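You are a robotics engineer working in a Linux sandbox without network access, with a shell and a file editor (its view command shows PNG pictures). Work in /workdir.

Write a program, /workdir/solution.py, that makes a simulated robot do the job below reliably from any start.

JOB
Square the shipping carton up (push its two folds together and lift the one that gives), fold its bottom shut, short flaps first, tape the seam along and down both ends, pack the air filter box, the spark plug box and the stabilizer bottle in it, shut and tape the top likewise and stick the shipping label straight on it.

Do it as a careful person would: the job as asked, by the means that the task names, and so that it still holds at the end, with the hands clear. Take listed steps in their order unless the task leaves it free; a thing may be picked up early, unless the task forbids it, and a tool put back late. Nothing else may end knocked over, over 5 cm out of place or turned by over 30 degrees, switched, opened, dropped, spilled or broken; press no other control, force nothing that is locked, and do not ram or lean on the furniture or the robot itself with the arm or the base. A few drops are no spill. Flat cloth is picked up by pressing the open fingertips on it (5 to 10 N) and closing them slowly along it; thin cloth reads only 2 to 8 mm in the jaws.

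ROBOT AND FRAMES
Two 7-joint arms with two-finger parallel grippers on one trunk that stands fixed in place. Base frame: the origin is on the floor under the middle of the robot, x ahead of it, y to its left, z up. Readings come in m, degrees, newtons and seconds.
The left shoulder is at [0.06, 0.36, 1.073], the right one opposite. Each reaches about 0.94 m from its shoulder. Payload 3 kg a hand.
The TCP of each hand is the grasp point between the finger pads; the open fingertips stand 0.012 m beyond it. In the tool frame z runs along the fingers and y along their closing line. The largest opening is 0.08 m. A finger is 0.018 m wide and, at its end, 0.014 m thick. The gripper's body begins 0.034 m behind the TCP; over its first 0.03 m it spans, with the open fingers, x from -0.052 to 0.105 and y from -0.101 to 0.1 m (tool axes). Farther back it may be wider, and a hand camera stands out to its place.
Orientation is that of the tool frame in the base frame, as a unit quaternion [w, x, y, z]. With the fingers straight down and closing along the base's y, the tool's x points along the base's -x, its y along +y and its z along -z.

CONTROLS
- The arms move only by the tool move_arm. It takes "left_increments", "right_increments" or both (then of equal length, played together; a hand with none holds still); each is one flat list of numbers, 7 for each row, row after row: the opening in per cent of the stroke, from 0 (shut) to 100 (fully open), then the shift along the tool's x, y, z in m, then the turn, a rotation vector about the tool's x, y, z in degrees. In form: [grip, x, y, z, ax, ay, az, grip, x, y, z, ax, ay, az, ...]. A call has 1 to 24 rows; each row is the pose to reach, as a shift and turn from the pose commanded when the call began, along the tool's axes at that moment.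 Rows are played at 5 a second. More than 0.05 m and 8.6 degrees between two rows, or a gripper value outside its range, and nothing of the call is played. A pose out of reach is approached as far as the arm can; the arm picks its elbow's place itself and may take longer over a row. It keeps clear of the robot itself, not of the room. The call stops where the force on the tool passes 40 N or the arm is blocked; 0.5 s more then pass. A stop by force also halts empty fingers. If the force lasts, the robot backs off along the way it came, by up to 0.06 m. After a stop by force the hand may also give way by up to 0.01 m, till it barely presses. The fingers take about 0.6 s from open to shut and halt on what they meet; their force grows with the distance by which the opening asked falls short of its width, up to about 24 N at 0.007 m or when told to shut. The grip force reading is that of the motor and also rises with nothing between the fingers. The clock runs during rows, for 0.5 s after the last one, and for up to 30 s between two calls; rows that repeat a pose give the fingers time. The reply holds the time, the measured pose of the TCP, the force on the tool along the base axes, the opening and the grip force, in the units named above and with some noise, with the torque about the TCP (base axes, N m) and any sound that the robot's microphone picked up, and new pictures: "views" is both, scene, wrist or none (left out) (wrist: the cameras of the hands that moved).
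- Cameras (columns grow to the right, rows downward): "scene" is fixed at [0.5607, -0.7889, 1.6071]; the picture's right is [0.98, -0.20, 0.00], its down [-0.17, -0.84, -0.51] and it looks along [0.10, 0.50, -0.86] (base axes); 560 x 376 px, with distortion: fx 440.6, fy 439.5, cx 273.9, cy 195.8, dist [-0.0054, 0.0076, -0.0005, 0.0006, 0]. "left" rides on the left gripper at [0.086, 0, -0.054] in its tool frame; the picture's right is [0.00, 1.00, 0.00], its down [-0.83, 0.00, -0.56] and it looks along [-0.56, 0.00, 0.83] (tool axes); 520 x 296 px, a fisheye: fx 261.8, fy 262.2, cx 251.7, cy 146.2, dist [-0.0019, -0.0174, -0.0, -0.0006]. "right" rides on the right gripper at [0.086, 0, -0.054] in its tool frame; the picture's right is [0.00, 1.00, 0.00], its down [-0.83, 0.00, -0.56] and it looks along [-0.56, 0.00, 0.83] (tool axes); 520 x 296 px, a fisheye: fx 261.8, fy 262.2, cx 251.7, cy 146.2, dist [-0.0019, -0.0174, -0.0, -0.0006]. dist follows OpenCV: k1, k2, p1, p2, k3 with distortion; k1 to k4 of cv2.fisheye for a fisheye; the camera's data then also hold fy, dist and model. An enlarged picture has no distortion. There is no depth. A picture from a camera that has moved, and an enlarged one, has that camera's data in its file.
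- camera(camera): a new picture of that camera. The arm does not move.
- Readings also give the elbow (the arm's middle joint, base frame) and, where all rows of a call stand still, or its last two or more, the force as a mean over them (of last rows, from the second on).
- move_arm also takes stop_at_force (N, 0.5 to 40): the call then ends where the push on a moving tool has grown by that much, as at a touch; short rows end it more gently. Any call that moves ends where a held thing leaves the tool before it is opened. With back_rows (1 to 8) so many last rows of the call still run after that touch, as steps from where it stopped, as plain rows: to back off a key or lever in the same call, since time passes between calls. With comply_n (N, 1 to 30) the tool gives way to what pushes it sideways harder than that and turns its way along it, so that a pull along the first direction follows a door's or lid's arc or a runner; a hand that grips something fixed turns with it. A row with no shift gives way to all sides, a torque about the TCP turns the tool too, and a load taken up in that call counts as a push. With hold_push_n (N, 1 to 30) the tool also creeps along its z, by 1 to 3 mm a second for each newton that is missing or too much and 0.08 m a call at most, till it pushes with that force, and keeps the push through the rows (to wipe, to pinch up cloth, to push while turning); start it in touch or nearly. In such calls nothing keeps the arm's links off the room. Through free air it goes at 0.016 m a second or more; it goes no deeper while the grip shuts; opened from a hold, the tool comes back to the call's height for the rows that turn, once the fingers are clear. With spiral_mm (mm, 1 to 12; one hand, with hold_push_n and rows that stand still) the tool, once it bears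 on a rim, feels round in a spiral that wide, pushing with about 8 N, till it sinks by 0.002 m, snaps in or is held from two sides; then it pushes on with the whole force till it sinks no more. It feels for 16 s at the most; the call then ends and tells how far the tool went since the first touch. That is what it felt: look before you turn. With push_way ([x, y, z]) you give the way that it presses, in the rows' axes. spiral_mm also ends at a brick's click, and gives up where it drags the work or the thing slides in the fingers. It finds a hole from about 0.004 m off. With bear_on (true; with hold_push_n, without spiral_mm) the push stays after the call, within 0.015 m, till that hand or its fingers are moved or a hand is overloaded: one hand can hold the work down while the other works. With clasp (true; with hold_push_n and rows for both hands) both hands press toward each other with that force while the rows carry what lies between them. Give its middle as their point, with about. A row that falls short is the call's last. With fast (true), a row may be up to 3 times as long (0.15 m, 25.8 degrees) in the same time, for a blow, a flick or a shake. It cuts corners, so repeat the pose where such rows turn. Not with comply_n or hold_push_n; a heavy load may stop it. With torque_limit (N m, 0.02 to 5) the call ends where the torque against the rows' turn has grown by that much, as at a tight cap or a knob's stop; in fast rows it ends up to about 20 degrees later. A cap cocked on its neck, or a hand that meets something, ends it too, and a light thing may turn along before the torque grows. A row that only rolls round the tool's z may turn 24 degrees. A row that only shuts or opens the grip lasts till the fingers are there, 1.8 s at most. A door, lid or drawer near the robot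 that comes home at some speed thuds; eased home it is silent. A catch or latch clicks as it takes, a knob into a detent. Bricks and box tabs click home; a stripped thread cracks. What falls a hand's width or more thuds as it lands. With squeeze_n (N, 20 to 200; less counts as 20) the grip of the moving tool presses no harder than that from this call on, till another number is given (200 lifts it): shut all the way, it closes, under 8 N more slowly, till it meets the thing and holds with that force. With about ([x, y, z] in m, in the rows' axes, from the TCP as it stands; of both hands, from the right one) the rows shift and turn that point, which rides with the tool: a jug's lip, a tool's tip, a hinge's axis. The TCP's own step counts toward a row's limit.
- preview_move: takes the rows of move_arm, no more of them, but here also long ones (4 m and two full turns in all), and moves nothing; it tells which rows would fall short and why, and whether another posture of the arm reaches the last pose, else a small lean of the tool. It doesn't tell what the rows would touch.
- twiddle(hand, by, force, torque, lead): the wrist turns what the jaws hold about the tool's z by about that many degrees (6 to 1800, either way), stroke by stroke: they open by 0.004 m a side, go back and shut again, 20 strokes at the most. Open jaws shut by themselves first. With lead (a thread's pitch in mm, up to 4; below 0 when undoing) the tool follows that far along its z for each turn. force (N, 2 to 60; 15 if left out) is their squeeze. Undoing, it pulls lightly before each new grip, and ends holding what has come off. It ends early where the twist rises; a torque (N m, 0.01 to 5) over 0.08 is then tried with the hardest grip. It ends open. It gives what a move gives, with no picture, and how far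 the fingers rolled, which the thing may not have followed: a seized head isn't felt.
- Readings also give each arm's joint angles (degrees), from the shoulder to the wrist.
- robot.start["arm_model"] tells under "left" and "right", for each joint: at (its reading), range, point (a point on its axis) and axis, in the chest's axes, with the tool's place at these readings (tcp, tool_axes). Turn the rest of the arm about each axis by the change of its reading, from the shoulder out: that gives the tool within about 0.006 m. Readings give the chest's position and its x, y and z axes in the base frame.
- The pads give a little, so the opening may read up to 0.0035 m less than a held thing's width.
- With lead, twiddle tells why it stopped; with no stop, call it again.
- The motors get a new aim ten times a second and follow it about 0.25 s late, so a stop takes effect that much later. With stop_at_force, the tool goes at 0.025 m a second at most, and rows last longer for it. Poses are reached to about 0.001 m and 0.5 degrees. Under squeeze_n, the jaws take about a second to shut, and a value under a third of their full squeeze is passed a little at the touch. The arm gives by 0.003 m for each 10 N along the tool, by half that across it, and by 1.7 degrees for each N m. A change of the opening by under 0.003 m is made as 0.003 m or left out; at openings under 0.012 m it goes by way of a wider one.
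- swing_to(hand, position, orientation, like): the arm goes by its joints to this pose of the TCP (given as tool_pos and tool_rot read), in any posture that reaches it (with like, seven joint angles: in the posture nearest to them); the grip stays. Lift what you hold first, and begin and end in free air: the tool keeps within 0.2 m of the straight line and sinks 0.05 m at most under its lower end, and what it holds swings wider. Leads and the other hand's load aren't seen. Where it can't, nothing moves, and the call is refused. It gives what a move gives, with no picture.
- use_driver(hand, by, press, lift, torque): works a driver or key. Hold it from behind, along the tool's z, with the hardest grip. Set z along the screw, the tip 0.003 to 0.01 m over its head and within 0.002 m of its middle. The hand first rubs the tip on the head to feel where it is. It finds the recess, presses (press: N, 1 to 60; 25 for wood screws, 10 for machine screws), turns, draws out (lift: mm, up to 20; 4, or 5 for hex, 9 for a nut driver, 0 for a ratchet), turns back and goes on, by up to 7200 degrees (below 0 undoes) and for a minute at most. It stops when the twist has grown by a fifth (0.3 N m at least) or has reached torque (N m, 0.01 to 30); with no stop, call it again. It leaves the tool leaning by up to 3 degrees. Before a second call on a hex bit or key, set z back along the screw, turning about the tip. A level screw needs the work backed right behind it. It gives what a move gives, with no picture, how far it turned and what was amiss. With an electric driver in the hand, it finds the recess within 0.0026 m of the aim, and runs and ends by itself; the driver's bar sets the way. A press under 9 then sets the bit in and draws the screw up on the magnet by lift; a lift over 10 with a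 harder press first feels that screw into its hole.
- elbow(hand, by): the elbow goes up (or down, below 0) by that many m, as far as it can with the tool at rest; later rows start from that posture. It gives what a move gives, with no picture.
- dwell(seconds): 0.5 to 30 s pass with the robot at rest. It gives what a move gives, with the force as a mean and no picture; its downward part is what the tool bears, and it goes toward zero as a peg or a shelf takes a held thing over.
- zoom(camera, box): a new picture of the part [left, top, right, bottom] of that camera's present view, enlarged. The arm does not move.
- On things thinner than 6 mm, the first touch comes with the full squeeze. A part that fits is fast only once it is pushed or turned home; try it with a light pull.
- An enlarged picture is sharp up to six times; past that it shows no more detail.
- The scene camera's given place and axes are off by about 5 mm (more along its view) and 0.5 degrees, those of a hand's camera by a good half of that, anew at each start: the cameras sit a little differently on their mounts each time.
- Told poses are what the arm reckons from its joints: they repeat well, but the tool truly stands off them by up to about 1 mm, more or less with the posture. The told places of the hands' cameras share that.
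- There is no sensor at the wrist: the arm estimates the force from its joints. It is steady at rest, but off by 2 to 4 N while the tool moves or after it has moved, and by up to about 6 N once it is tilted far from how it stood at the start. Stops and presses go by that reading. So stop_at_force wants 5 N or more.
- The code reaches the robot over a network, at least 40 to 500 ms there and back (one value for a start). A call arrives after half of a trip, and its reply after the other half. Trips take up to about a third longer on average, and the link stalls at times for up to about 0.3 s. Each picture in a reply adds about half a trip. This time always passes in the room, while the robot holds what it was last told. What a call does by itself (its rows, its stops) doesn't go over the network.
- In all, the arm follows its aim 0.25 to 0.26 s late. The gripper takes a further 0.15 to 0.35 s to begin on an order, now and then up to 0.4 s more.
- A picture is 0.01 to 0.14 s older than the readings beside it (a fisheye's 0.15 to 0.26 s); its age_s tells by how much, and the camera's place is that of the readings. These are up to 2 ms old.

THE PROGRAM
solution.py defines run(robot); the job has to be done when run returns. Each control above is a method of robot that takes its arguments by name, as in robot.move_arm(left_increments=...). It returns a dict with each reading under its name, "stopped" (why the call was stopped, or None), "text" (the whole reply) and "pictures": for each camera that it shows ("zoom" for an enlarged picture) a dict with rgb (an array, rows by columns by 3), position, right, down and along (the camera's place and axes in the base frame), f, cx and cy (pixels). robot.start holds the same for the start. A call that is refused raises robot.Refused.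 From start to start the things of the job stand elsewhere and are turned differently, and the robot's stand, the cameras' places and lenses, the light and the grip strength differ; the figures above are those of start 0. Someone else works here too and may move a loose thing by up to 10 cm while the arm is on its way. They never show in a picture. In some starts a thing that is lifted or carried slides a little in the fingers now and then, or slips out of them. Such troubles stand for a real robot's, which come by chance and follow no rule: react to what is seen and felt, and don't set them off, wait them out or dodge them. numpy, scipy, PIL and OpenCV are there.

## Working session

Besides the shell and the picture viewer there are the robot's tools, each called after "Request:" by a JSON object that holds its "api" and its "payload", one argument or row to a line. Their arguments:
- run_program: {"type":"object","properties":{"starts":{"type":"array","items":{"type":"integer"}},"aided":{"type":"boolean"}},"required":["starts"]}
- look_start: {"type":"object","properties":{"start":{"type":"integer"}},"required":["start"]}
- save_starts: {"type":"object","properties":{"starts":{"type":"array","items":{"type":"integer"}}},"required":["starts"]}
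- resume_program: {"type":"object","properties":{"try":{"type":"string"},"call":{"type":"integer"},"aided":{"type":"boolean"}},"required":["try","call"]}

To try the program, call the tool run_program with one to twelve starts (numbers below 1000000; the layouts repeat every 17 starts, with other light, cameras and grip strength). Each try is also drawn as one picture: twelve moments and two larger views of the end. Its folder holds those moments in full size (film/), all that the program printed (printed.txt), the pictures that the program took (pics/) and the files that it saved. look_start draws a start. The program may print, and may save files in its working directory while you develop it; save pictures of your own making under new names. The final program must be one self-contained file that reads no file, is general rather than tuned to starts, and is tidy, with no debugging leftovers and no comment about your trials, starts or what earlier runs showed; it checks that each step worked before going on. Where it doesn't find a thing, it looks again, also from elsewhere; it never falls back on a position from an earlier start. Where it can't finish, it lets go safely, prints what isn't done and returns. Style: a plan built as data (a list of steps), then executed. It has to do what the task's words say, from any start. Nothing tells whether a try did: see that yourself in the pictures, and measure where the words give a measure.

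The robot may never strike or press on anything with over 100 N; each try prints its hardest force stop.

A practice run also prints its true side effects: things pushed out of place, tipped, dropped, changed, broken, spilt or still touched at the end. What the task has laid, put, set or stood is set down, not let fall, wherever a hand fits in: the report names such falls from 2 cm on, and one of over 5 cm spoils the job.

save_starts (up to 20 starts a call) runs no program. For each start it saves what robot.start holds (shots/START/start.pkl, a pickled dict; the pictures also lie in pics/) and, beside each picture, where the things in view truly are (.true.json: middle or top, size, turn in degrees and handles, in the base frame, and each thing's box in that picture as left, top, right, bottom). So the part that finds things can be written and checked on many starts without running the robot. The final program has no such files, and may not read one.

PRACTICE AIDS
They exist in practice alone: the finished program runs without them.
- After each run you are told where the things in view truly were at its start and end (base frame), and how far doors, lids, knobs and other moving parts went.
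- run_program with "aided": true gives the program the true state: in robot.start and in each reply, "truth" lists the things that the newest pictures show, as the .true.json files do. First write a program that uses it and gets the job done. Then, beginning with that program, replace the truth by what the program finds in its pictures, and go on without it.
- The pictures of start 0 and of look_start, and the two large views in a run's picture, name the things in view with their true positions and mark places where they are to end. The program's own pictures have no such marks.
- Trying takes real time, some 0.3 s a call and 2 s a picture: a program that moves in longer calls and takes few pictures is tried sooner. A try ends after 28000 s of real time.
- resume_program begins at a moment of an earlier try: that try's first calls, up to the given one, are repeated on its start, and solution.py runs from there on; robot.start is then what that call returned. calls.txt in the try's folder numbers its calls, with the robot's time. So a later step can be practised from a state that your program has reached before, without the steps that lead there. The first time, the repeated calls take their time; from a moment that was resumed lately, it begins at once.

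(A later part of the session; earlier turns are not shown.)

```bash
cd /workdir && ls && wc -l src/*.py
```

```text
build.py
dev
old
pics
runs
shots
solution.py
src
start0
v
  146 src/a_base.py
  341 src/c_arm.py
   85 src/d_carton.py
  263 src/f_sight.py
  133 src/g_things.py
  277 src/h_moves.py
   93 src/i_places.py
  124 src/j_bench.py
  383 src/k_job.py
 1845 total
```

```bash
cd /workdir && cat src/a_base.py src/c_arm.py
```

```text
"""Set up a shipping carton, pack it, tape it shut and label it, with two arms."""
import contextlib
import copy
import functools
import heapq
import itertools
from collections import namedtuple

import cv2
import numpy as np
from scipy.spatial.transform import Rotation

X, Y, Z = np.eye(3)
HANDS = ("left", "right")
OTHER = dict(zip(HANDS, HANDS[::-1]))
TABLE = 0.74


class Trouble(Exception):
    """A step did not go as it should."""


def require(condition, complaint):
    if not condition:
        raise Trouble(complaint)


# ---------------------------------------------------------------- geometry

Pose = namedtuple("Pose", "p R grip", defaults=[None])
Box = namedtuple("Box", "c R half round", defaults=[False])


def unit(v):
    return np.asarray(v, float) / np.linalg.norm(v)


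def cos_sin(degrees):
    return np.cos(np.radians(degrees)), np.sin(np.radians(degrees))


def blend(u, v, degrees):
    """The direction u, leant toward v by so many degrees."""
    c, s = cos_sin(degrees)
    return u * c + v * s


def heading(degrees):
    return blend(X, Y, degrees)


def bearing(v):
    return float(np.degrees(np.arctan2(v[1], v[0])))


def wrap(degrees, period=360):
    return (degrees + period / 2) % period - period / 2


def from_vector(v):
    return cv2.Rodrigues(np.asarray(v, float))[0]


def to_vector(R):
    return Rotation.from_matrix(R).as_rotvec()


def rot(axis, degrees):
    return from_vector(unit(axis) * np.radians(degrees))


def angle_between(A, B):
    return float(np.degrees(np.arccos(np.clip((np.trace(A.T @ B) - 1) / 2, -1, 1))))


def aim(z, x):
    """The tool frame with the fingers along z and the camera on the side of x."""
    z = unit(z)
    x = unit(x - z * (x @ z))
    return frame(x, cross(z, x))


def level(yaw):
    return frame(heading(yaw), heading(yaw + 90))


def shifted(pose, by):
    return pose._replace(p=pose.p + by)


def backed(pose, distance):
    return shifted(pose, -distance * pose.R[:, 2])


def gripping(pose, grip):
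    return pose._replace(grip=grip)


def compose(base, pose):
    """A pose that is given in the frame `base`, in the room's frame."""
    return Pose(base.p + base.R @ pose.p, base.R @ pose.R, pose.grip)


def relative(base, pose):
    """A pose in the room, in the frame `base`."""
    return Pose((pose.p - base.p) @ base.R, base.R.T @ pose.R, pose.grip)


def cross(u, v):
    return np.array([u[1] * v[2] - u[2] * v[1], u[2] * v[0] - u[0] * v[2], u[0] * v[1] - u[1] * v[0]])


def frame(x, y):
    return np.array([x, y, cross(x, y)]).T


def block(c, R, *half):
    return Box(np.asarray(c, float), R, np.array(half))


def drum(c, R, radius, half_height):
    """A cylinder about the third axis of R."""
    return Box(np.asarray(c, float), R, np.array([radius, radius, half_height]), True)


def skin(box):
    """The corners of a box, or points round the rims of a cylinder."""
    rim = [heading(turn) for turn in range(0, 360, 30)] if box.round else [X + Y, X - Y, Y - X, -X - Y]
    return box.c + (np.vstack([rim - Z, rim + Z]) * box.half) @ box.R.T


def at_height(p, z):
    return np.array([p[0], p[1], z])


def distance_to(box, points):
    """Signed distance of each point from a box."""
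    d = np.abs((points - box.c) @ box.R)
    if box.round:
        d = np.stack([np.hypot(d[..., 0], d[..., 1]), d[..., 2]], -1) - box.half[1:]
    else:
        d = d - box.half
    return np.linalg.norm(np.maximum(d, 0), axis=-1) + np.minimum(d.max(-1), 0)


DOWN = aim(-Z, -X)


# ---------------------------------------------------------------- the arms

class Arm:
    """Kinematics of one arm, to foresee whether it can follow a path."""

    def __init__(self, start, hand):
        model = start["arm_model"][hand]
        chest = np.array(start["chest position"])
        self.zero = np.array(model["at"], float)
        self.low, self.high = np.array(model["range"], float).T
        self.points = np.array(model["point"]) + chest
        self.axes = np.array([unit(a) for a in model["axis"]])
        self.tcp = np.array(model["tcp"]) + chest
        self.tool = np.array(model["tool_axes"]).T
        self.shoulder = self.points[1]

    def forward(self, q):
        R, t, points, axes = np.eye(3), np.zeros(3), [], []
        for p, a, turn in zip(self.points, self.axes, np.radians(q - self.zero)):
            points.append(R @ p + t)
            axes.append(R @ a)
            R = R @ from_vector(a * turn)
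            t = points[-1] - R @ p
        return R @ self.tcp + t, R @ self.tool, np.array(points), np.array(axes)

    def solve(self, pose, q, rounds=20):
        """Joint angles for a pose, reached from q, and how far they miss it."""
        middle, half = (self.high + self.low) / 2, (self.high - self.low) / 2
        for i in range(rounds + 1):
            p, R, points, axes = self.forward(q)
            miss = np.r_[pose.p - p, 0.3 * cv2.Rodrigues(pose.R @ R.T)[0].ravel()]
            if i == rounds or (i > 2 and miss @ miss < 1e-7):
                return q, np.linalg.norm(miss)
            J = np.vstack([np.cross(axes, p - points).T, 0.3 * axes.T])
            u = (q - middle) / half
            weighted = J.T / (1 + (25 * np.maximum(np.abs(u) - 0.8, 0)) ** 2)[:, None]
            inverse = weighted @ np.linalg.inv(J @ weighted + 1e-4 * np.eye(6))
            away = -0.15 * u ** 7
            step = inverse @ (miss - J @ away) + away
            step *= min(1, 0.25 / (np.abs(step).max() + 1e-9))
            q = np.clip(q + np.degrees(step), self.low + 1, self.high - 1)

    def stretch(self, places, directions):
        """The least distance from shoulder to wrist with the tool at these places, pointing these ways."""
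        way = self.shoulder - places + 0.21 * directions
        along = (way * directions).sum(-1)
        return np.hypot(np.sqrt((way ** 2).sum(-1) - along ** 2) - 0.088, along)

    def room(self, q):
        """Degrees left to the nearest joint limit or to the outstretched elbow."""
        return min((q - self.low).min(), (self.high - q).min(), q[3] - 35)

    def follow(self, poses, q):
        """The postures along a path, or None where the arm would fall short."""
        postures = []
        for pose in poses:
            q, miss = self.solve(pose, q)
            if miss > 0.002:
                return None
            postures.append(q)
        return postures

    def postures(self, pose):
        """Some different ways to stand at a pose, with the elbow up."""
        found = []
        azimuth = bearing(pose.p - self.shoulder)
        for swivel, roll in itertools.product((0, 50, -50), (-150, -45, 60)):
            seed = np.array([azimuth - swivel, 45, swivel, 100, 0, 70, roll], float)
            q, miss = self.solve(pose, seed, 60)
            if miss < 0.002 and all(np.abs(q - other).max() > 15 for other in found):
                found.append(q)
        return found

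    def links(self, q):
        """Centres of balls of 6 cm radius that stand for the forearm and the wrist."""
        p, R, points, _ = self.forward(q)
        return np.vstack([np.linspace(points[3], points[5], 5), p - 0.2 * R[:, 2]])


def slab(front, back, pitch):
    """Points on the skin between two rectangles, each (x0, x1, y0, y1, z)."""
    points = []
    layers = int(abs(back[4] - front[4]) / pitch) + 2
    for k, (x0, x1, y0, y1, z) in enumerate(np.linspace(front, back, layers)):
        xs = np.linspace(x0, x1, int((x1 - x0) / pitch) + 2)
        ys = np.linspace(y0, y1, int((y1 - y0) / pitch) + 2)
        points += [(x, y, z) for x in xs for y in ys
                   if k in (0, layers - 1) or x in (x0, x1) or y in (y0, y1)]
    return np.array(points)


FINGERTIP = np.array([0.009, 0, 0.0123])
FINGER = np.vstack([
    slab((-.009, .009, 0, .014, .0123), (-.009, .009, 0, .014, -.006), 0.01),
    slab((-.009, .009, .008, .014, -.006), (-.0105, .0105, .012, .026, -.024), 0.01),
    slab((-.0105, .0105, .012, .026, -.03), (-.0105, .0105, .012, .026, -.034), 0.02)])
HOUSING = np.vstack([
    slab((-.016, .016, -.096, .096, -.034), (-.021, .021, -.102, .102, -.05), 0.017),
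    slab((-.021, .021, -.102, .102, -.062), (-.027, .027, -.1, .1, -.12), 0.02),
    slab((-.052, -.028, -.022, .022, -.042), (-.052, -.028, -.022, .022, -.085), 0.02),
    slab((-.013, .013, -.013, .013, .013), (-.013, .013, -.013, .013, -.013), 0.015)
    @ rot(Y, -34).T + [.093, 0, -.065],
    np.linspace([.03, 0, -.092], [.08, 0, -.07], 5),
    [0.047 * heading(a) - h * Z for a in range(0, 360, 30) for h in (.125, .145, .17)]])


def half_gap(grip):
    return grip * 0.0004


def grip_for(gap):
    return float(np.clip(gap / 0.0008, 0, 100))


def fingers(grip):
    finger = FINGER + half_gap(grip) * Y
    return np.vstack([finger, finger * [1, -1, 1]])


def placed(points, pose):
    return points @ pose.R.T + pose.p


def hand_shape(grip):
    return np.vstack([HOUSING, fingers(grip)])


def clearance(points, boxes):
    """The least distance of the points from the boxes."""
    points = np.reshape(points, (-1, 3))
    return min([distance_to(box, points).min() for box in boxes], default=1.0)


def between(a, b, step, turn):
    """How many rows it takes from one pose to the next."""
    rows = max(np.linalg.norm(b.p - a.p) / step, angle_between(a.R, b.R) / turn)
    return max(1, int(np.ceil(rows - 1e-3)))


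def interpolate(a, b, rows):
    turn = to_vector(a.R.T @ b.R)
    return [Pose(a.p + (b.p - a.p) * f, a.R @ from_vector(turn * f), b.grip)
            for f in np.arange(1, rows + 1) / rows]


def densify(path, step=0.04, turn=10):
    dense = list(path[:1])
    for a, b in zip(path, path[1:]):
        dense += interpolate(a, b, between(a, b, step, turn))
    return dense


def tilt_and_twist(R):
    """A tool frame as a tilt out of the plumb (a rotation vector) and a twist about it."""
    axis = np.cross(-Z, R[:, 2])
    tilt = axis / (np.linalg.norm(axis) + 1e-12) * np.arccos(np.clip(-R[2, 2], -1, 1))
    return tilt, bearing(from_vector(-tilt) @ R[:, 0])


def glide(a, b, long_way):
    """Poses from a to b with the fingers kept downward, twisting the short or the long way."""
    (tilt0, twist0), (tilt1, twist1) = tilt_and_twist(a.R), tilt_and_twist(b.R)
    twist = wrap(twist1 - twist0)
    if long_way:
        twist -= 360 * np.sign(twist)
    turn = np.hypot(twist, np.degrees(np.linalg.norm(tilt1 - tilt0)))
    rows = int(max(np.linalg.norm(b.p - a.p) / 0.04, turn / 7.5)) + 1
    return [Pose(a.p + (b.p - a.p) * f,
                 from_vector(tilt0 + (tilt1 - tilt0) * f) @ aim(-Z, heading(twist0 + twist * f)), b.grip)
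            for f in np.arange(1, rows + 1) / rows]


class Rig:
    """The robot, moved by poses in the base frame."""

    def __init__(self, robot):
        self.robot = robot
        self.reading = dict(robot.start)
        self.arms = {hand: Arm(robot.start, hand) for hand in HANDS}
        self.told = {hand: self.pose(hand)._replace(grip=grip_for(self.gap(hand))) for hand in HANDS}
        self.load = {hand: np.zeros((0, 3)) for hand in HANDS}
        self.heard = ""

    def call(self, control, **arguments):
        try:
            reply = getattr(self.robot, control)(**arguments)
        except self.robot.Refused as refusal:
            raise Trouble(f"{control} was refused: {refusal}") from None
        self.reading.update(reply)
        self.heard += "".join(line for line in reply["text"].splitlines() if line.startswith("heard"))
        return reply

    def pose(self, hand):
        w, x, y, z = self.reading[hand + "_tool_rot"]
        return Pose(np.array(self.reading[hand + "_tool_pos"]), Rotation.from_quat([x, y, z, w]).as_matrix())

    def force(self, hand):
        return np.array(self.reading[hand + "_ft_force"])

    def gap(self, hand):
        return self.reading[hand + "_finger_gap"]

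    def joints(self, hand):
        return np.array(self.reading[hand + "_joint angles"], float)

    def miss(self, hand):
        """How far the tool stands from where it was told to, in m and in degrees."""
        told, pose = self.told[hand], self.pose(hand)
        return np.linalg.norm(pose.p - told.p), angle_between(pose.R, told.R)

    def settle(self, hand):
        self.told[hand] = self.pose(hand)._replace(grip=self.told[hand].grip)

    def dwell(self, seconds):
        self.call("dwell", seconds=seconds)

    def play(self, rows, **options):
        """Play rows of poses; True where a touch that was asked for ended them."""
        count = len(next(iter(rows.values())))
        size = -(-count // -(-count // 24))
        for first in range(0, count, size):
            arguments = {}
            for hand, poses in rows.items():
                p, R, _ = self.told[hand]
                arguments[hand + "_increments"] = [
                    float(v) for row in poses[first:first + size]
                    for v in (row.grip, *R.T @ (row.p - p), *np.degrees(to_vector(R.T @ row.R)))]
            stopped = self.call("move_arm", views="none", **arguments, **options)["stopped"]
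            short = []
            for hand, poses in rows.items():
                self.told[hand] = poses[first:first + size][-1]
                distance, angle = self.miss(hand)
                if stopped or distance > 0.03 or angle > 8:
                    self.settle(hand)
                    short.append(hand)
            if stopped and "stop_at_force" in options:
                return True
            require(not short, f"the {' and '.join(short)} arm stopped short ({stopped or 'out of reach'})")
        return False

    def move(self, left=None, right=None, step=0.018, turn=8, hold=1, **options):
        """Move one hand or both in step through waypoints, at so many m and degrees a row."""
        paths = {hand: [path] if isinstance(path, Pose) else list(path)
                 for hand, path in zip(HANDS, (left, right)) if path is not None}
        rows = {hand: [self.told[hand]] for hand in paths}
        for i in range(max(map(len, paths.values()))):
            goals = {hand: path[min(i, len(path) - 1)] for hand, path in paths.items()}
            count = max(between(rows[hand][-1], goal, step, turn) for hand, goal in goals.items())
            for hand, goal in goals.items():
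                last = rows[hand][-1]
                rows[hand] += interpolate(last, goal if goal.grip is not None else gripping(goal, last.grip), count)
        return self.play({hand: r[1:] + r[-1:] * hold for hand, r in rows.items()}, **options)

    def set_grip(self, grip, *hands):
        self.move(**{hand: gripping(self.told[hand], grip) for hand in hands}, hold=4)

    def outline(self, hand, pose):
        return placed(np.vstack([hand_shape(pose.grip), self.load[hand]]), pose)

    def other_hand(self, hand):
        """Boxes round the other hand and its wrist."""
        p, R, _ = self.told[OTHER[hand]]
        return [Box(p - 0.06 * R[:, 2], R, np.array([0.05, 0.12, 0.09])),
                Box(p - 0.07 * R[:, 2] + 0.06 * R[:, 0], R, np.array([0.07, 0.035, 0.05])),
                Box(p - 0.22 * R[:, 2], R, np.array([0.08, 0.08, 0.08]))]

    def ease(self, hand, poses, q, boxes):
        """Degrees of room that the arm keeps along poses; negative if it cannot follow them."""
        arm = self.arms[hand]
        postures = arm.follow(poses, q)
        if postures is None:
            return -1
        links = np.vstack([arm.links(q) for q in postures[::2]])
        if min(clearance(links, boxes), links[:, 2].min() - TABLE) < 0.055:
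            return -1
        return min(arm.room(q) for q in postures[len(postures) // 8:])

    def best_ease(self, hand, path):
        """The room that the arm keeps along a path if it starts in its best posture for it."""
        return max((self.ease(hand, densify(path, 0.06, 20), q, []) for q in self.arms[hand].postures(path[0])), default=-1)

    def routes(self, hand, goal, boxes):
        """Free ways to a goal, up, across and down: the lowest for either sense of twist."""
        here = self.told[hand]
        boxes = boxes + self.other_hand(hand)
        ends = min(clearance(self.outline(hand, gripping(pose, goal.grip)), boxes) for pose in (here, goal))
        floor = TABLE + (0.085 if np.linalg.norm((goal.p - here.p)[:2]) > 0.05 else 0.01)
        for long_way in (False, True):
            for z in np.arange(min(here.p[2], goal.p[2]), 1.22, 0.03):
                a, b = (Pose(at_height(pose.p, max(z, pose.p[2])), pose.R, goal.grip) for pose in (here, goal))
                across = glide(a, b, long_way)
                points = np.vstack([self.outline(hand, pose) for pose in [a] + across])
                if clearance(points, boxes) > min(0.025, ends - 0.002) and points[:, 2].min() > floor:
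                    yield [gripping(a, here.grip)] + across + [goal]
                    break

    def travel(self, hand, goal, boxes, then=()):
        """Go to a goal clear of the boxes, in a posture in which the arm can go on through `then`."""
        goal = goal if goal.grip is not None else gripping(goal, self.told[hand].grip)
        after = densify([goal, *then])
        outline = self.outline(hand, goal)
        require(min(clearance(outline, boxes), outline[:, 2].min() - TABLE) > 0,
                f"there is no room for the {hand} hand at {np.round(goal.p, 2)}")
        routes = list(self.routes(hand, goal, boxes))
        best, room = None, 0
        for route in routes:
            ease = self.ease(hand, densify([self.told[hand]] + route) + after, self.joints(hand), boxes)
            if ease > room + 4 * (best is not None):
                best, room = route, ease
            if room > 12:
                break
        if room < 6:
            best = self.swing(hand, goal, after, boxes, room) or best
        require(best, f"the {hand} arm finds no way to {np.round(goal.p, 2)}")
        near = shifted(goal, min(0.14, best[-2].p[2] - goal.p[2]) * Z)
        self.move(**{hand: best[:-1] + densify([near, goal], 0.02)}, step=0.045, turn=8.4)
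        distance, angle = self.miss(hand)
        if distance > 0.002 or angle > 0.8:
            self.settle(hand)
            self.move(**{hand: goal})
            require(self.miss(hand)[0] < 0.005, f"the {hand} arm does not reach {np.round(goal.p, 2)}")

    def swing(self, hand, goal, after, boxes, to_beat):
        """Change to a better posture high over the table; gives the way from there to the goal."""
        here, arm = self.told[hand], self.arms[hand]
        inward = unit(at_height(arm.shoulder - goal.p, 0))
        high = Pose(at_height(goal.p + 0.08 * inward, max(1.1, goal.p[2])), goal.R, goal.grip)
        rest = [high, goal._replace(p=at_height(goal.p, max(1.0, goal.p[2]))), goal]
        options = [(self.ease(hand, densify(rest) + after, q, boxes), tuple(q)) for q in arm.postures(high)]
        room, q = max(options, default=(-1, None))
        if room <= to_beat + 2:
            return None
        inward = unit(at_height(arm.shoulder - here.p, 0))
        self.move(**{hand: [here._replace(p=at_height(here.p, max(1.0, here.p[2]))),
                            here._replace(p=at_height(here.p + 0.05 * inward, max(1.1, here.p[2])))]}, step=0.04)
        x, y, z, w = map(float, Rotation.from_matrix(high.R).as_quat())
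        self.call("swing_to", hand=hand, position=high.p.tolist(), orientation=[w, x, y, z], like=list(map(float, q)))
        self.settle(hand)
        return rest
```

```bash
cd /workdir && cat src/d_carton.py src/g_things.py src/i_places.py
```

```text
# ---------------------------------------------------------------- the carton

CARD = 0.0033
HALF = np.array([0.11, 0.075, 0.0505])
OUTER = HALF + [CARD, CARD, 0.0017]
FLAP = 0.076
HINGE = (0.0445, HALF[2])
TUBE = HALF[2] + FLAP
SHORT, LONG = (0, 1), (2, 3)


class Carton:
    """The carton.

    Its axes are a along it, n across it and u toward the end that is being worked on.  `flaps`
    and `far_flaps` hold the angles at that end and at the other one, for the sides -a, +a, -n
    and +n: 0 in line with the wall, 90 shut, below 0 bent outward.  `skew` is the angle between
    its walls: about 0 folded flat, 90 square.
    """

    def __init__(self, c, M, flaps=(0, 0, 0, 0), far_flaps=(0, 0, 0, 0), skew=90):
        self.c, self.M, self.skew = np.array(c, float), M, skew
        self.flaps, self.far_flaps = np.array(flaps, float), np.array(far_flaps, float)
        self.a, self.n, self.u = M.T
        self.pose, self.yaw = Pose(self.c, M), bearing(self.a)

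    def changed(self, **changes):
        return Carton(**{**dict(c=self.c, M=self.M, flaps=self.flaps, far_flaps=self.far_flaps, skew=self.skew),
                         **changes})

    def posed(self, c, M):
        """The same carton resting on the table over c."""
        below = OUTER[2] if (self.far_flaps if M[2, 2] > 0 else self.flaps).min() > 80 else TUBE
        height = np.abs(M[2]) @ [OUTER[0], HALF[1] * cos_sin(self.skew)[1] + CARD, below]
        return self.changed(c=at_height(c, TABLE + height), M=M)

    def moved(self, dx, dy, turn):
        return self.changed(c=self.c + [dx, dy, 0], M=level(turn) @ self.M)

    def folded(self, which, angles):
        flaps = self.flaps.copy()
        flaps[list(which)] = angles
        return self.changed(flaps=flaps)

    def reversed(self):
        """The same carton, with its other end as the one to work on."""
        order = [0, 1, 3, 2]
        return Carton(self.c, self.M * [1, -1, -1], self.far_flaps[order], self.flaps[order], 180 - self.skew)

    def outward(self, k):
        return (blend(self.a, self.n, self.skew - 90), self.n)[k // 2] * (-1, 1)[k % 2]

    def wall(self, k):
        """The middle of a wall's inner face."""
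        return self.c + HALF[k // 2] * (self.a, blend(self.a, self.n, self.skew))[k // 2] * (-1, 1)[k % 2]

    def flap(self, k, angle=None, end=1):
        """Middle of the hinge, direction from it to the free edge, and the outer face's normal."""
        if angle is None:
            angle = (self.flaps if end > 0 else self.far_flaps)[k]
        out, up = self.outward(k), end * self.u
        return self.wall(k) + HINGE[k // 2] * up, blend(up, -out, angle), blend(out, up, angle)

    def flap_panel(self, k, angle=None, end=1):
        hinge, along, normal = self.flap(k, angle, end)
        length = (0.078, FLAP)[k // 2]
        return block(hinge + along * length / 2 + normal * CARD / 2, frame(along, normal),
                     length / 2, CARD / 2, HALF[1 - k // 2] - 0.003)

    def solids(self):
        """Boxes for the four walls, the four flaps and the four far flaps."""
        walls = [block(self.wall(k) + CARD / 2 * self.outward(k), frame(self.u, self.outward(k)),
                       HINGE[k // 2], CARD / 2, HALF[1 - k // 2]) for k in range(4)]
        return walls + [self.flap_panel(k, end=end) for end in (1, -1) for k in range(4)]

    def bulk(self):
        """Boxes to steer round."""
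        return self.solids() + [Box(self.c, self.M, HALF)] * (self.skew > 80)


def lying(c, yaw, skew):
    """The carton on its -n wall, its bottom flaps toward the robot at a yaw of -90."""
    return Carton(c, frame(heading(yaw), Z), skew=skew).posed(c, frame(heading(yaw), Z))


# ---------------------------------------------------------------- the things on the table

UPRIGHT = np.eye(3)
ON_EDGE, ON_END = frame(X, Z), frame(Z, Y)
AIR_FILTER, SPARK_PLUG, BOTTLE = GOODS = "air filter box", "spark plug box", "stabilizer bottle"
GUN, FEEDER, LABEL, LEAFLET = "tape gun", "label feeder", "shipping label", "leaflet"
LEAFLET_SLOPE = blend(X, Z, 62)
ROLLER = np.array([0.143, -0.053, 0.0])

# solids, of which the first `painted` have the colour; stances as (axes, height); yaws to try;
# how far the thing's middle may lie from a spot of its colour
Kind = namedtuple("Kind", "solids painted paint stances yaws span", defaults=[0.03])


def white(r, g, b):
    return (b > 1.3) & (b > 0.78 * r)


KINDS = {
    AIR_FILTER: Kind([block(0 * X, UPRIGHT, 0.0575, 0.027, 0.016)], 1, lambda r, g, b: b > 1.7 * r,
                     [(UPRIGHT, 0.016), (ON_EDGE, 0.027), (ON_END, 0.0575)], (0, 45, 90, 135)),
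    SPARK_PLUG: Kind([block(0 * X, UPRIGHT, 0.045, 0.013, 0.013)], 1, lambda r, g, b: (b < 0.42 * g) & (g > 0.72 * r),
                     [(UPRIGHT, 0.013), (ON_END, 0.045)], (0, 45, 90, 135)),
    BOTTLE: Kind([drum(-0.015 * Z, UPRIGHT, 0.021, 0.0245), drum(0.032 * Z, UPRIGHT, 0.0125, 0.0075)], 1,
                 lambda r, g, b: (g > 1.3 * r) & (g > 1.2 * b),
                 [(UPRIGHT, 0.0395), (ON_END, 0.021)], range(0, 360, 45)),
    GUN: Kind([Box(np.array([-0.09, -0.0155, 0]), frame(Y, Z), np.array([0.012, 0.018, 0.063]), True),
               drum([0.036, 0.01, 0.0245], UPRIGHT, 0.038, 0.0005), drum([0.036, 0.01, -0.001], UPRIGHT, 0.0535, 0.025),
               drum(ROLLER, UPRIGHT, 0.0123, 0.026)], 2, lambda r, g, b: (r > 2.1 * g) & (r > 2 * b) & (b > 0.6 * g),
              [(UPRIGHT, 0.029)], (-45, 0, 45), 0.11),
    FEEDER: Kind([block(0 * X, UPRIGHT, 0.057, 0.038, 0.0002), block([0.026, 0, -0.038], UPRIGHT, 0.059, 0.06, 0.037)],
                 1, white, [(UPRIGHT, 0.075)], (-45, 0, 45)),
    LABEL: Kind([block(0 * X, UPRIGHT, 0.057, 0.038, 0.0002)], 1, white, [(UPRIGHT, 0)], (0, 45, 90, 135)),
    LEAFLET: Kind([block(0 * X, frame(LEAFLET_SLOPE, Y), 0.1485, 0.21, 0.0005)], 1, white,
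                  [(UPRIGHT, 0.1485 * LEAFLET_SLOPE[2])], (0,), (0.12, 0.2))}


class Thing:
    """A rigid thing of a known kind, with its middle c and its axes M."""

    def __init__(self, name, c, M):
        self.name, self.c, self.M = name, np.array(c, float), M
        self.kind, self.pose = KINDS[name], Pose(self.c, M)

    def moved(self, dx, dy, turn):
        return Thing(self.name, self.c + [dx, dy, 0], level(turn) @ self.M)

    def solids(self):
        return [s._replace(c=self.c + self.M @ s.c, R=self.M @ s.R) for s in self.kind.solids]

    def skin(self):
        return np.vstack([skin(solid) for solid in self.solids()])

    def likeness(self, views):
        """How well the pictures bear the thing out, by its outline and its colour: about 1.4 at best."""
        solids = self.solids()
        share, count = agreement(views, solids, 0.004)
        contrast, pixels = np.array([view.stands_out(solids[:self.kind.painted], self.kind.paint) for view in views]).T
        return share * count / (count + 10) + contrast @ np.sqrt(pixels) / (np.sqrt(pixels).sum() + 1e-9)


def snapped(views, thing, spacing=0.004):
    """The thing shifted and turned a little, till it lies on the pictures' edges."""
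    return thing.moved(*fit(views, lambda v: thing.moved(*v).solids(), [0, 0, 0], [0.01, 0.01, 6], spacing))


def find(name, views, places, base=TABLE):
    """The best match for a thing near any of the places, and its likeness."""
    kind, matches = KINDS[name], [(0, None)]
    size = np.ptp(Thing(name, 0 * X, UPRIGHT).skin(), axis=0).max()
    turns = np.linspace(-22.5, 22.5, int(size / 0.016) + 2)
    for place in places:
        near = [view for view in views if view.sees(place + 0.02 * np.array([X, -X, Y, -Y])).sum() > 1]
        near = sorted(near, key=lambda view: np.linalg.norm(view.p - place))[:3]
        for (M, height), yaw in itertools.product(kind.stances if near else (), kind.yaws):
            thing = Thing(name, at_height(place, base + height), level(yaw) @ M)
            if name == BOTTLE and M is UPRIGHT and yaw:
                continue
            for shift in scan(near, thing.solids(), thing.c, kind.span, turns, 1 + (size > 0.2), 0.005, size / 20):
                match = snapped(near, thing.moved(*shift))
                matches.append((match.likeness(near), match))
    return max(matches, key=lambda match: match[0])


def coloured_places(name, views, base=TABLE):
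    """The places within the arms' reach that show a thing's colour."""
    kind, places = KINDS[name], []
    for view in views:
        for spot in view.spots(kind.paint, base + kind.stances[0][1]):
            if 0.5 < spot[0] < 1 and -0.9 < spot[1] < 0.35 and all(np.linalg.norm(spot - place) > 0.03 for place in places):
                places.append(spot)
    return places


def table_front(views):
    """The x of the table's front edge."""
    edge = block([0.54, -0.25, TABLE], UPRIGHT, 0.0002, 0.45, 0.0002)
    return edge.c[0] + scan(views, [edge], edge.c, (0.1, 0), np.arange(-5, 5.1, 0.5), 1, 0.003)[0][0]


def flap_angle(views, carton, k):
    """The angle at which the pictures show a flap."""
    solids, scores = carton.solids(), {}
    for angle in range(-75, 103, 3):
        solids[4 + k] = carton.flap_panel(k, angle)
        scores[angle] = (sum(view.support(*view.outline(solids, 0.008, [4 + k])[2:]).sum() for view in views)
                         - 0.03 * min(abs(angle - carton.flaps[k]), 50))
    return max(scores, key=scores.get)


def fitted_carton(views, carton):
    """The carton as the pictures show it, if it is nearly as given, and how well they bear it out."""
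    def varied(v):
        changed = carton.moved(*v[:3]).changed(skew=carton.skew + v[3], flaps=carton.flaps + v[4:])
        return changed.posed(changed.c, changed.M)

    upright = carton.u[2] > 0.9
    for flap_spread in (6, 4) if upright else (0.01,):
        carton = varied(fit(views, lambda v: varied(v).solids(), np.zeros(8), [0.01, 0.01, 5, 4] + [flap_spread] * 4))
        if flap_spread == 6:
            for k in range(4):
                carton = carton.folded([k], flap_angle(views, carton, k))
    share, count = agreement(views, carton.solids())
    return share * count / (count + 20), carton


def find_carton(views, guesses, span, turn):
    """The best match for the carton, in one of the guessed states and within a span and a turn of it."""
    matches = [fitted_carton(views, guess.moved(*shift)) for guess in guesses
               for shift in scan(views, guess.solids(), guess.c, span, np.arange(-turn, turn + 1, 2.5), 2)]
    return max(matches, key=lambda match: match[0])


# ---------------------------------------------------------------- choosing places

SHARED = np.array([0.68, -0.26, 0])  # about here both arms reach, and the feeder and the gun leave room
STRETCH = 0.705


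def lowest(points):
    """Of the points over each small patch of the table, the lowest."""
    points = points[np.argsort(points[:, 2])]
    return points[np.unique(np.round(points[:, :2] / 0.008), axis=0, return_index=True)[1]]


def rim(box):
    """Points along a box's edges."""
    return edge_samples(tuple(box.half), box.round, 0.02)[:, :3] @ box.R.T + box.c


def part(items, first, last):
    return items[int(first * len(items)):int(np.ceil(last * len(items)))]


def hands_sweep(strokes, span=(0, 1)):
    return [placed(hand_shape(pose.grip), pose) for hand in HANDS
            for pose in densify(part(path_of(hand, strokes), *span), 0.025)]


def sweep(strokes, carton, to, span=(0, 1)):
    """The points that the hands and the carton pass through."""
    stages = [carton.changed(c=pose.p, M=pose.R) for pose in way(carton, to, 0)[:-1]] + [to]
    return lowest(np.vstack(hands_sweep(strokes, span)
                            + [rim(solid) for stage in part(stages, *span) for solid in stage.solids()]))


def excess(value, easy, hard):
    """A cost that is 0 up to an easy value and 1 at a hard one, and steep beyond that."""
    share = np.maximum((value - easy) / (hard - easy), 0)
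    return share ** 3 + 30 * np.maximum(share - 1, 0)


class Station:
    """The steps that are done in one place, from the carry that leads there to the one that leads away."""

    def __init__(self, bench, carton, steps):
        self.bench, self.arms = bench, bench.rig.arms
        carton = carton.posed(SHARED, carton.M)
        self.first, self.paths, self.eases = steps[0].after(carton), [], {}
        points, feet = [], []
        for step in steps:
            to = step.after(carton)
            strokes = step.strokes(carton, to)
            span = (0.6, 1) if step is steps[0] else (0, 0.4) if step.strokes is carrying else (0, 1)
            points.append(sweep(strokes, carton, to, span))
            feet += [skin(Box(to.c, to.M, OUTER))] * (span[1] == 1)
            self.paths += [(hand, part(path_of(hand, strokes), *span)) for hand in HANDS if path_of(hand, strokes)]
            carton = to
        self.points, self.feet = lowest(np.vstack(points)), np.vstack(feet)
        self.tools = [(hand, np.array([pose.p for pose in path]), np.array([pose.R[:, 2] for pose in path]))
                      for hand, path in self.paths]

    def motion(self, dx, dy, turn):
        return Pose(self.first.c + [dx, dy, 0] - level(turn) @ self.first.c, level(turn))

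    def strain(self, *shift):
        """What it costs in reach, and in overhang at the table's edge, to do the steps so far off."""
        motion = self.motion(*shift)
        stretch = max(self.arms[hand].stretch(placed(places, motion), ways @ motion.R.T).max()
                      for hand, places, ways in self.tools)
        return excess(stretch, 0.64, STRETCH) + excess(self.bench.front - placed(self.feet, motion)[:, 0].min(), -0.02, 0.02)

    def crowding(self, *shift):
        """What it costs in nearness to the things that have to stay where they are."""
        return excess(clearance(placed(self.points, self.motion(*shift)), self.bench.solids(*GOODS)), 0.05, 0.008)

    def cramp(self, dx, dy, turn):
        """What it costs in nearness to the joints' limits."""
        cell = round(dx / 0.025), round(dy / 0.04), turn
        if cell not in self.eases:
            self.eases[cell] = min(self.bench.rig.best_ease(hand, [compose(self.motion(dx, dy, turn), pose) for pose in path])
                                   for hand, path in self.paths)
        return excess(self.eases[cell], 16, 3)

    def best_place(self):
        """The carton at the cheapest place; the costs that take long are reckoned only where they matter."""
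        shifts = itertools.product(np.arange(-0.11, 0.09, 0.01), np.arange(-0.14, 0.11, 0.01), range(-20, 21, 5))
        queue = sorted((np.sum(np.square(shift) / [0.1, 0.1, 2000]), 0, shift) for shift in shifts)
        costs = self.strain, self.crowding, self.cramp
        while True:
            cost, known, shift = heapq.heappop(queue)
            if known == len(costs):
                return self.first.moved(*shift)
            heapq.heappush(queue, (cost + costs[known](*shift), known + 1, shift))
```

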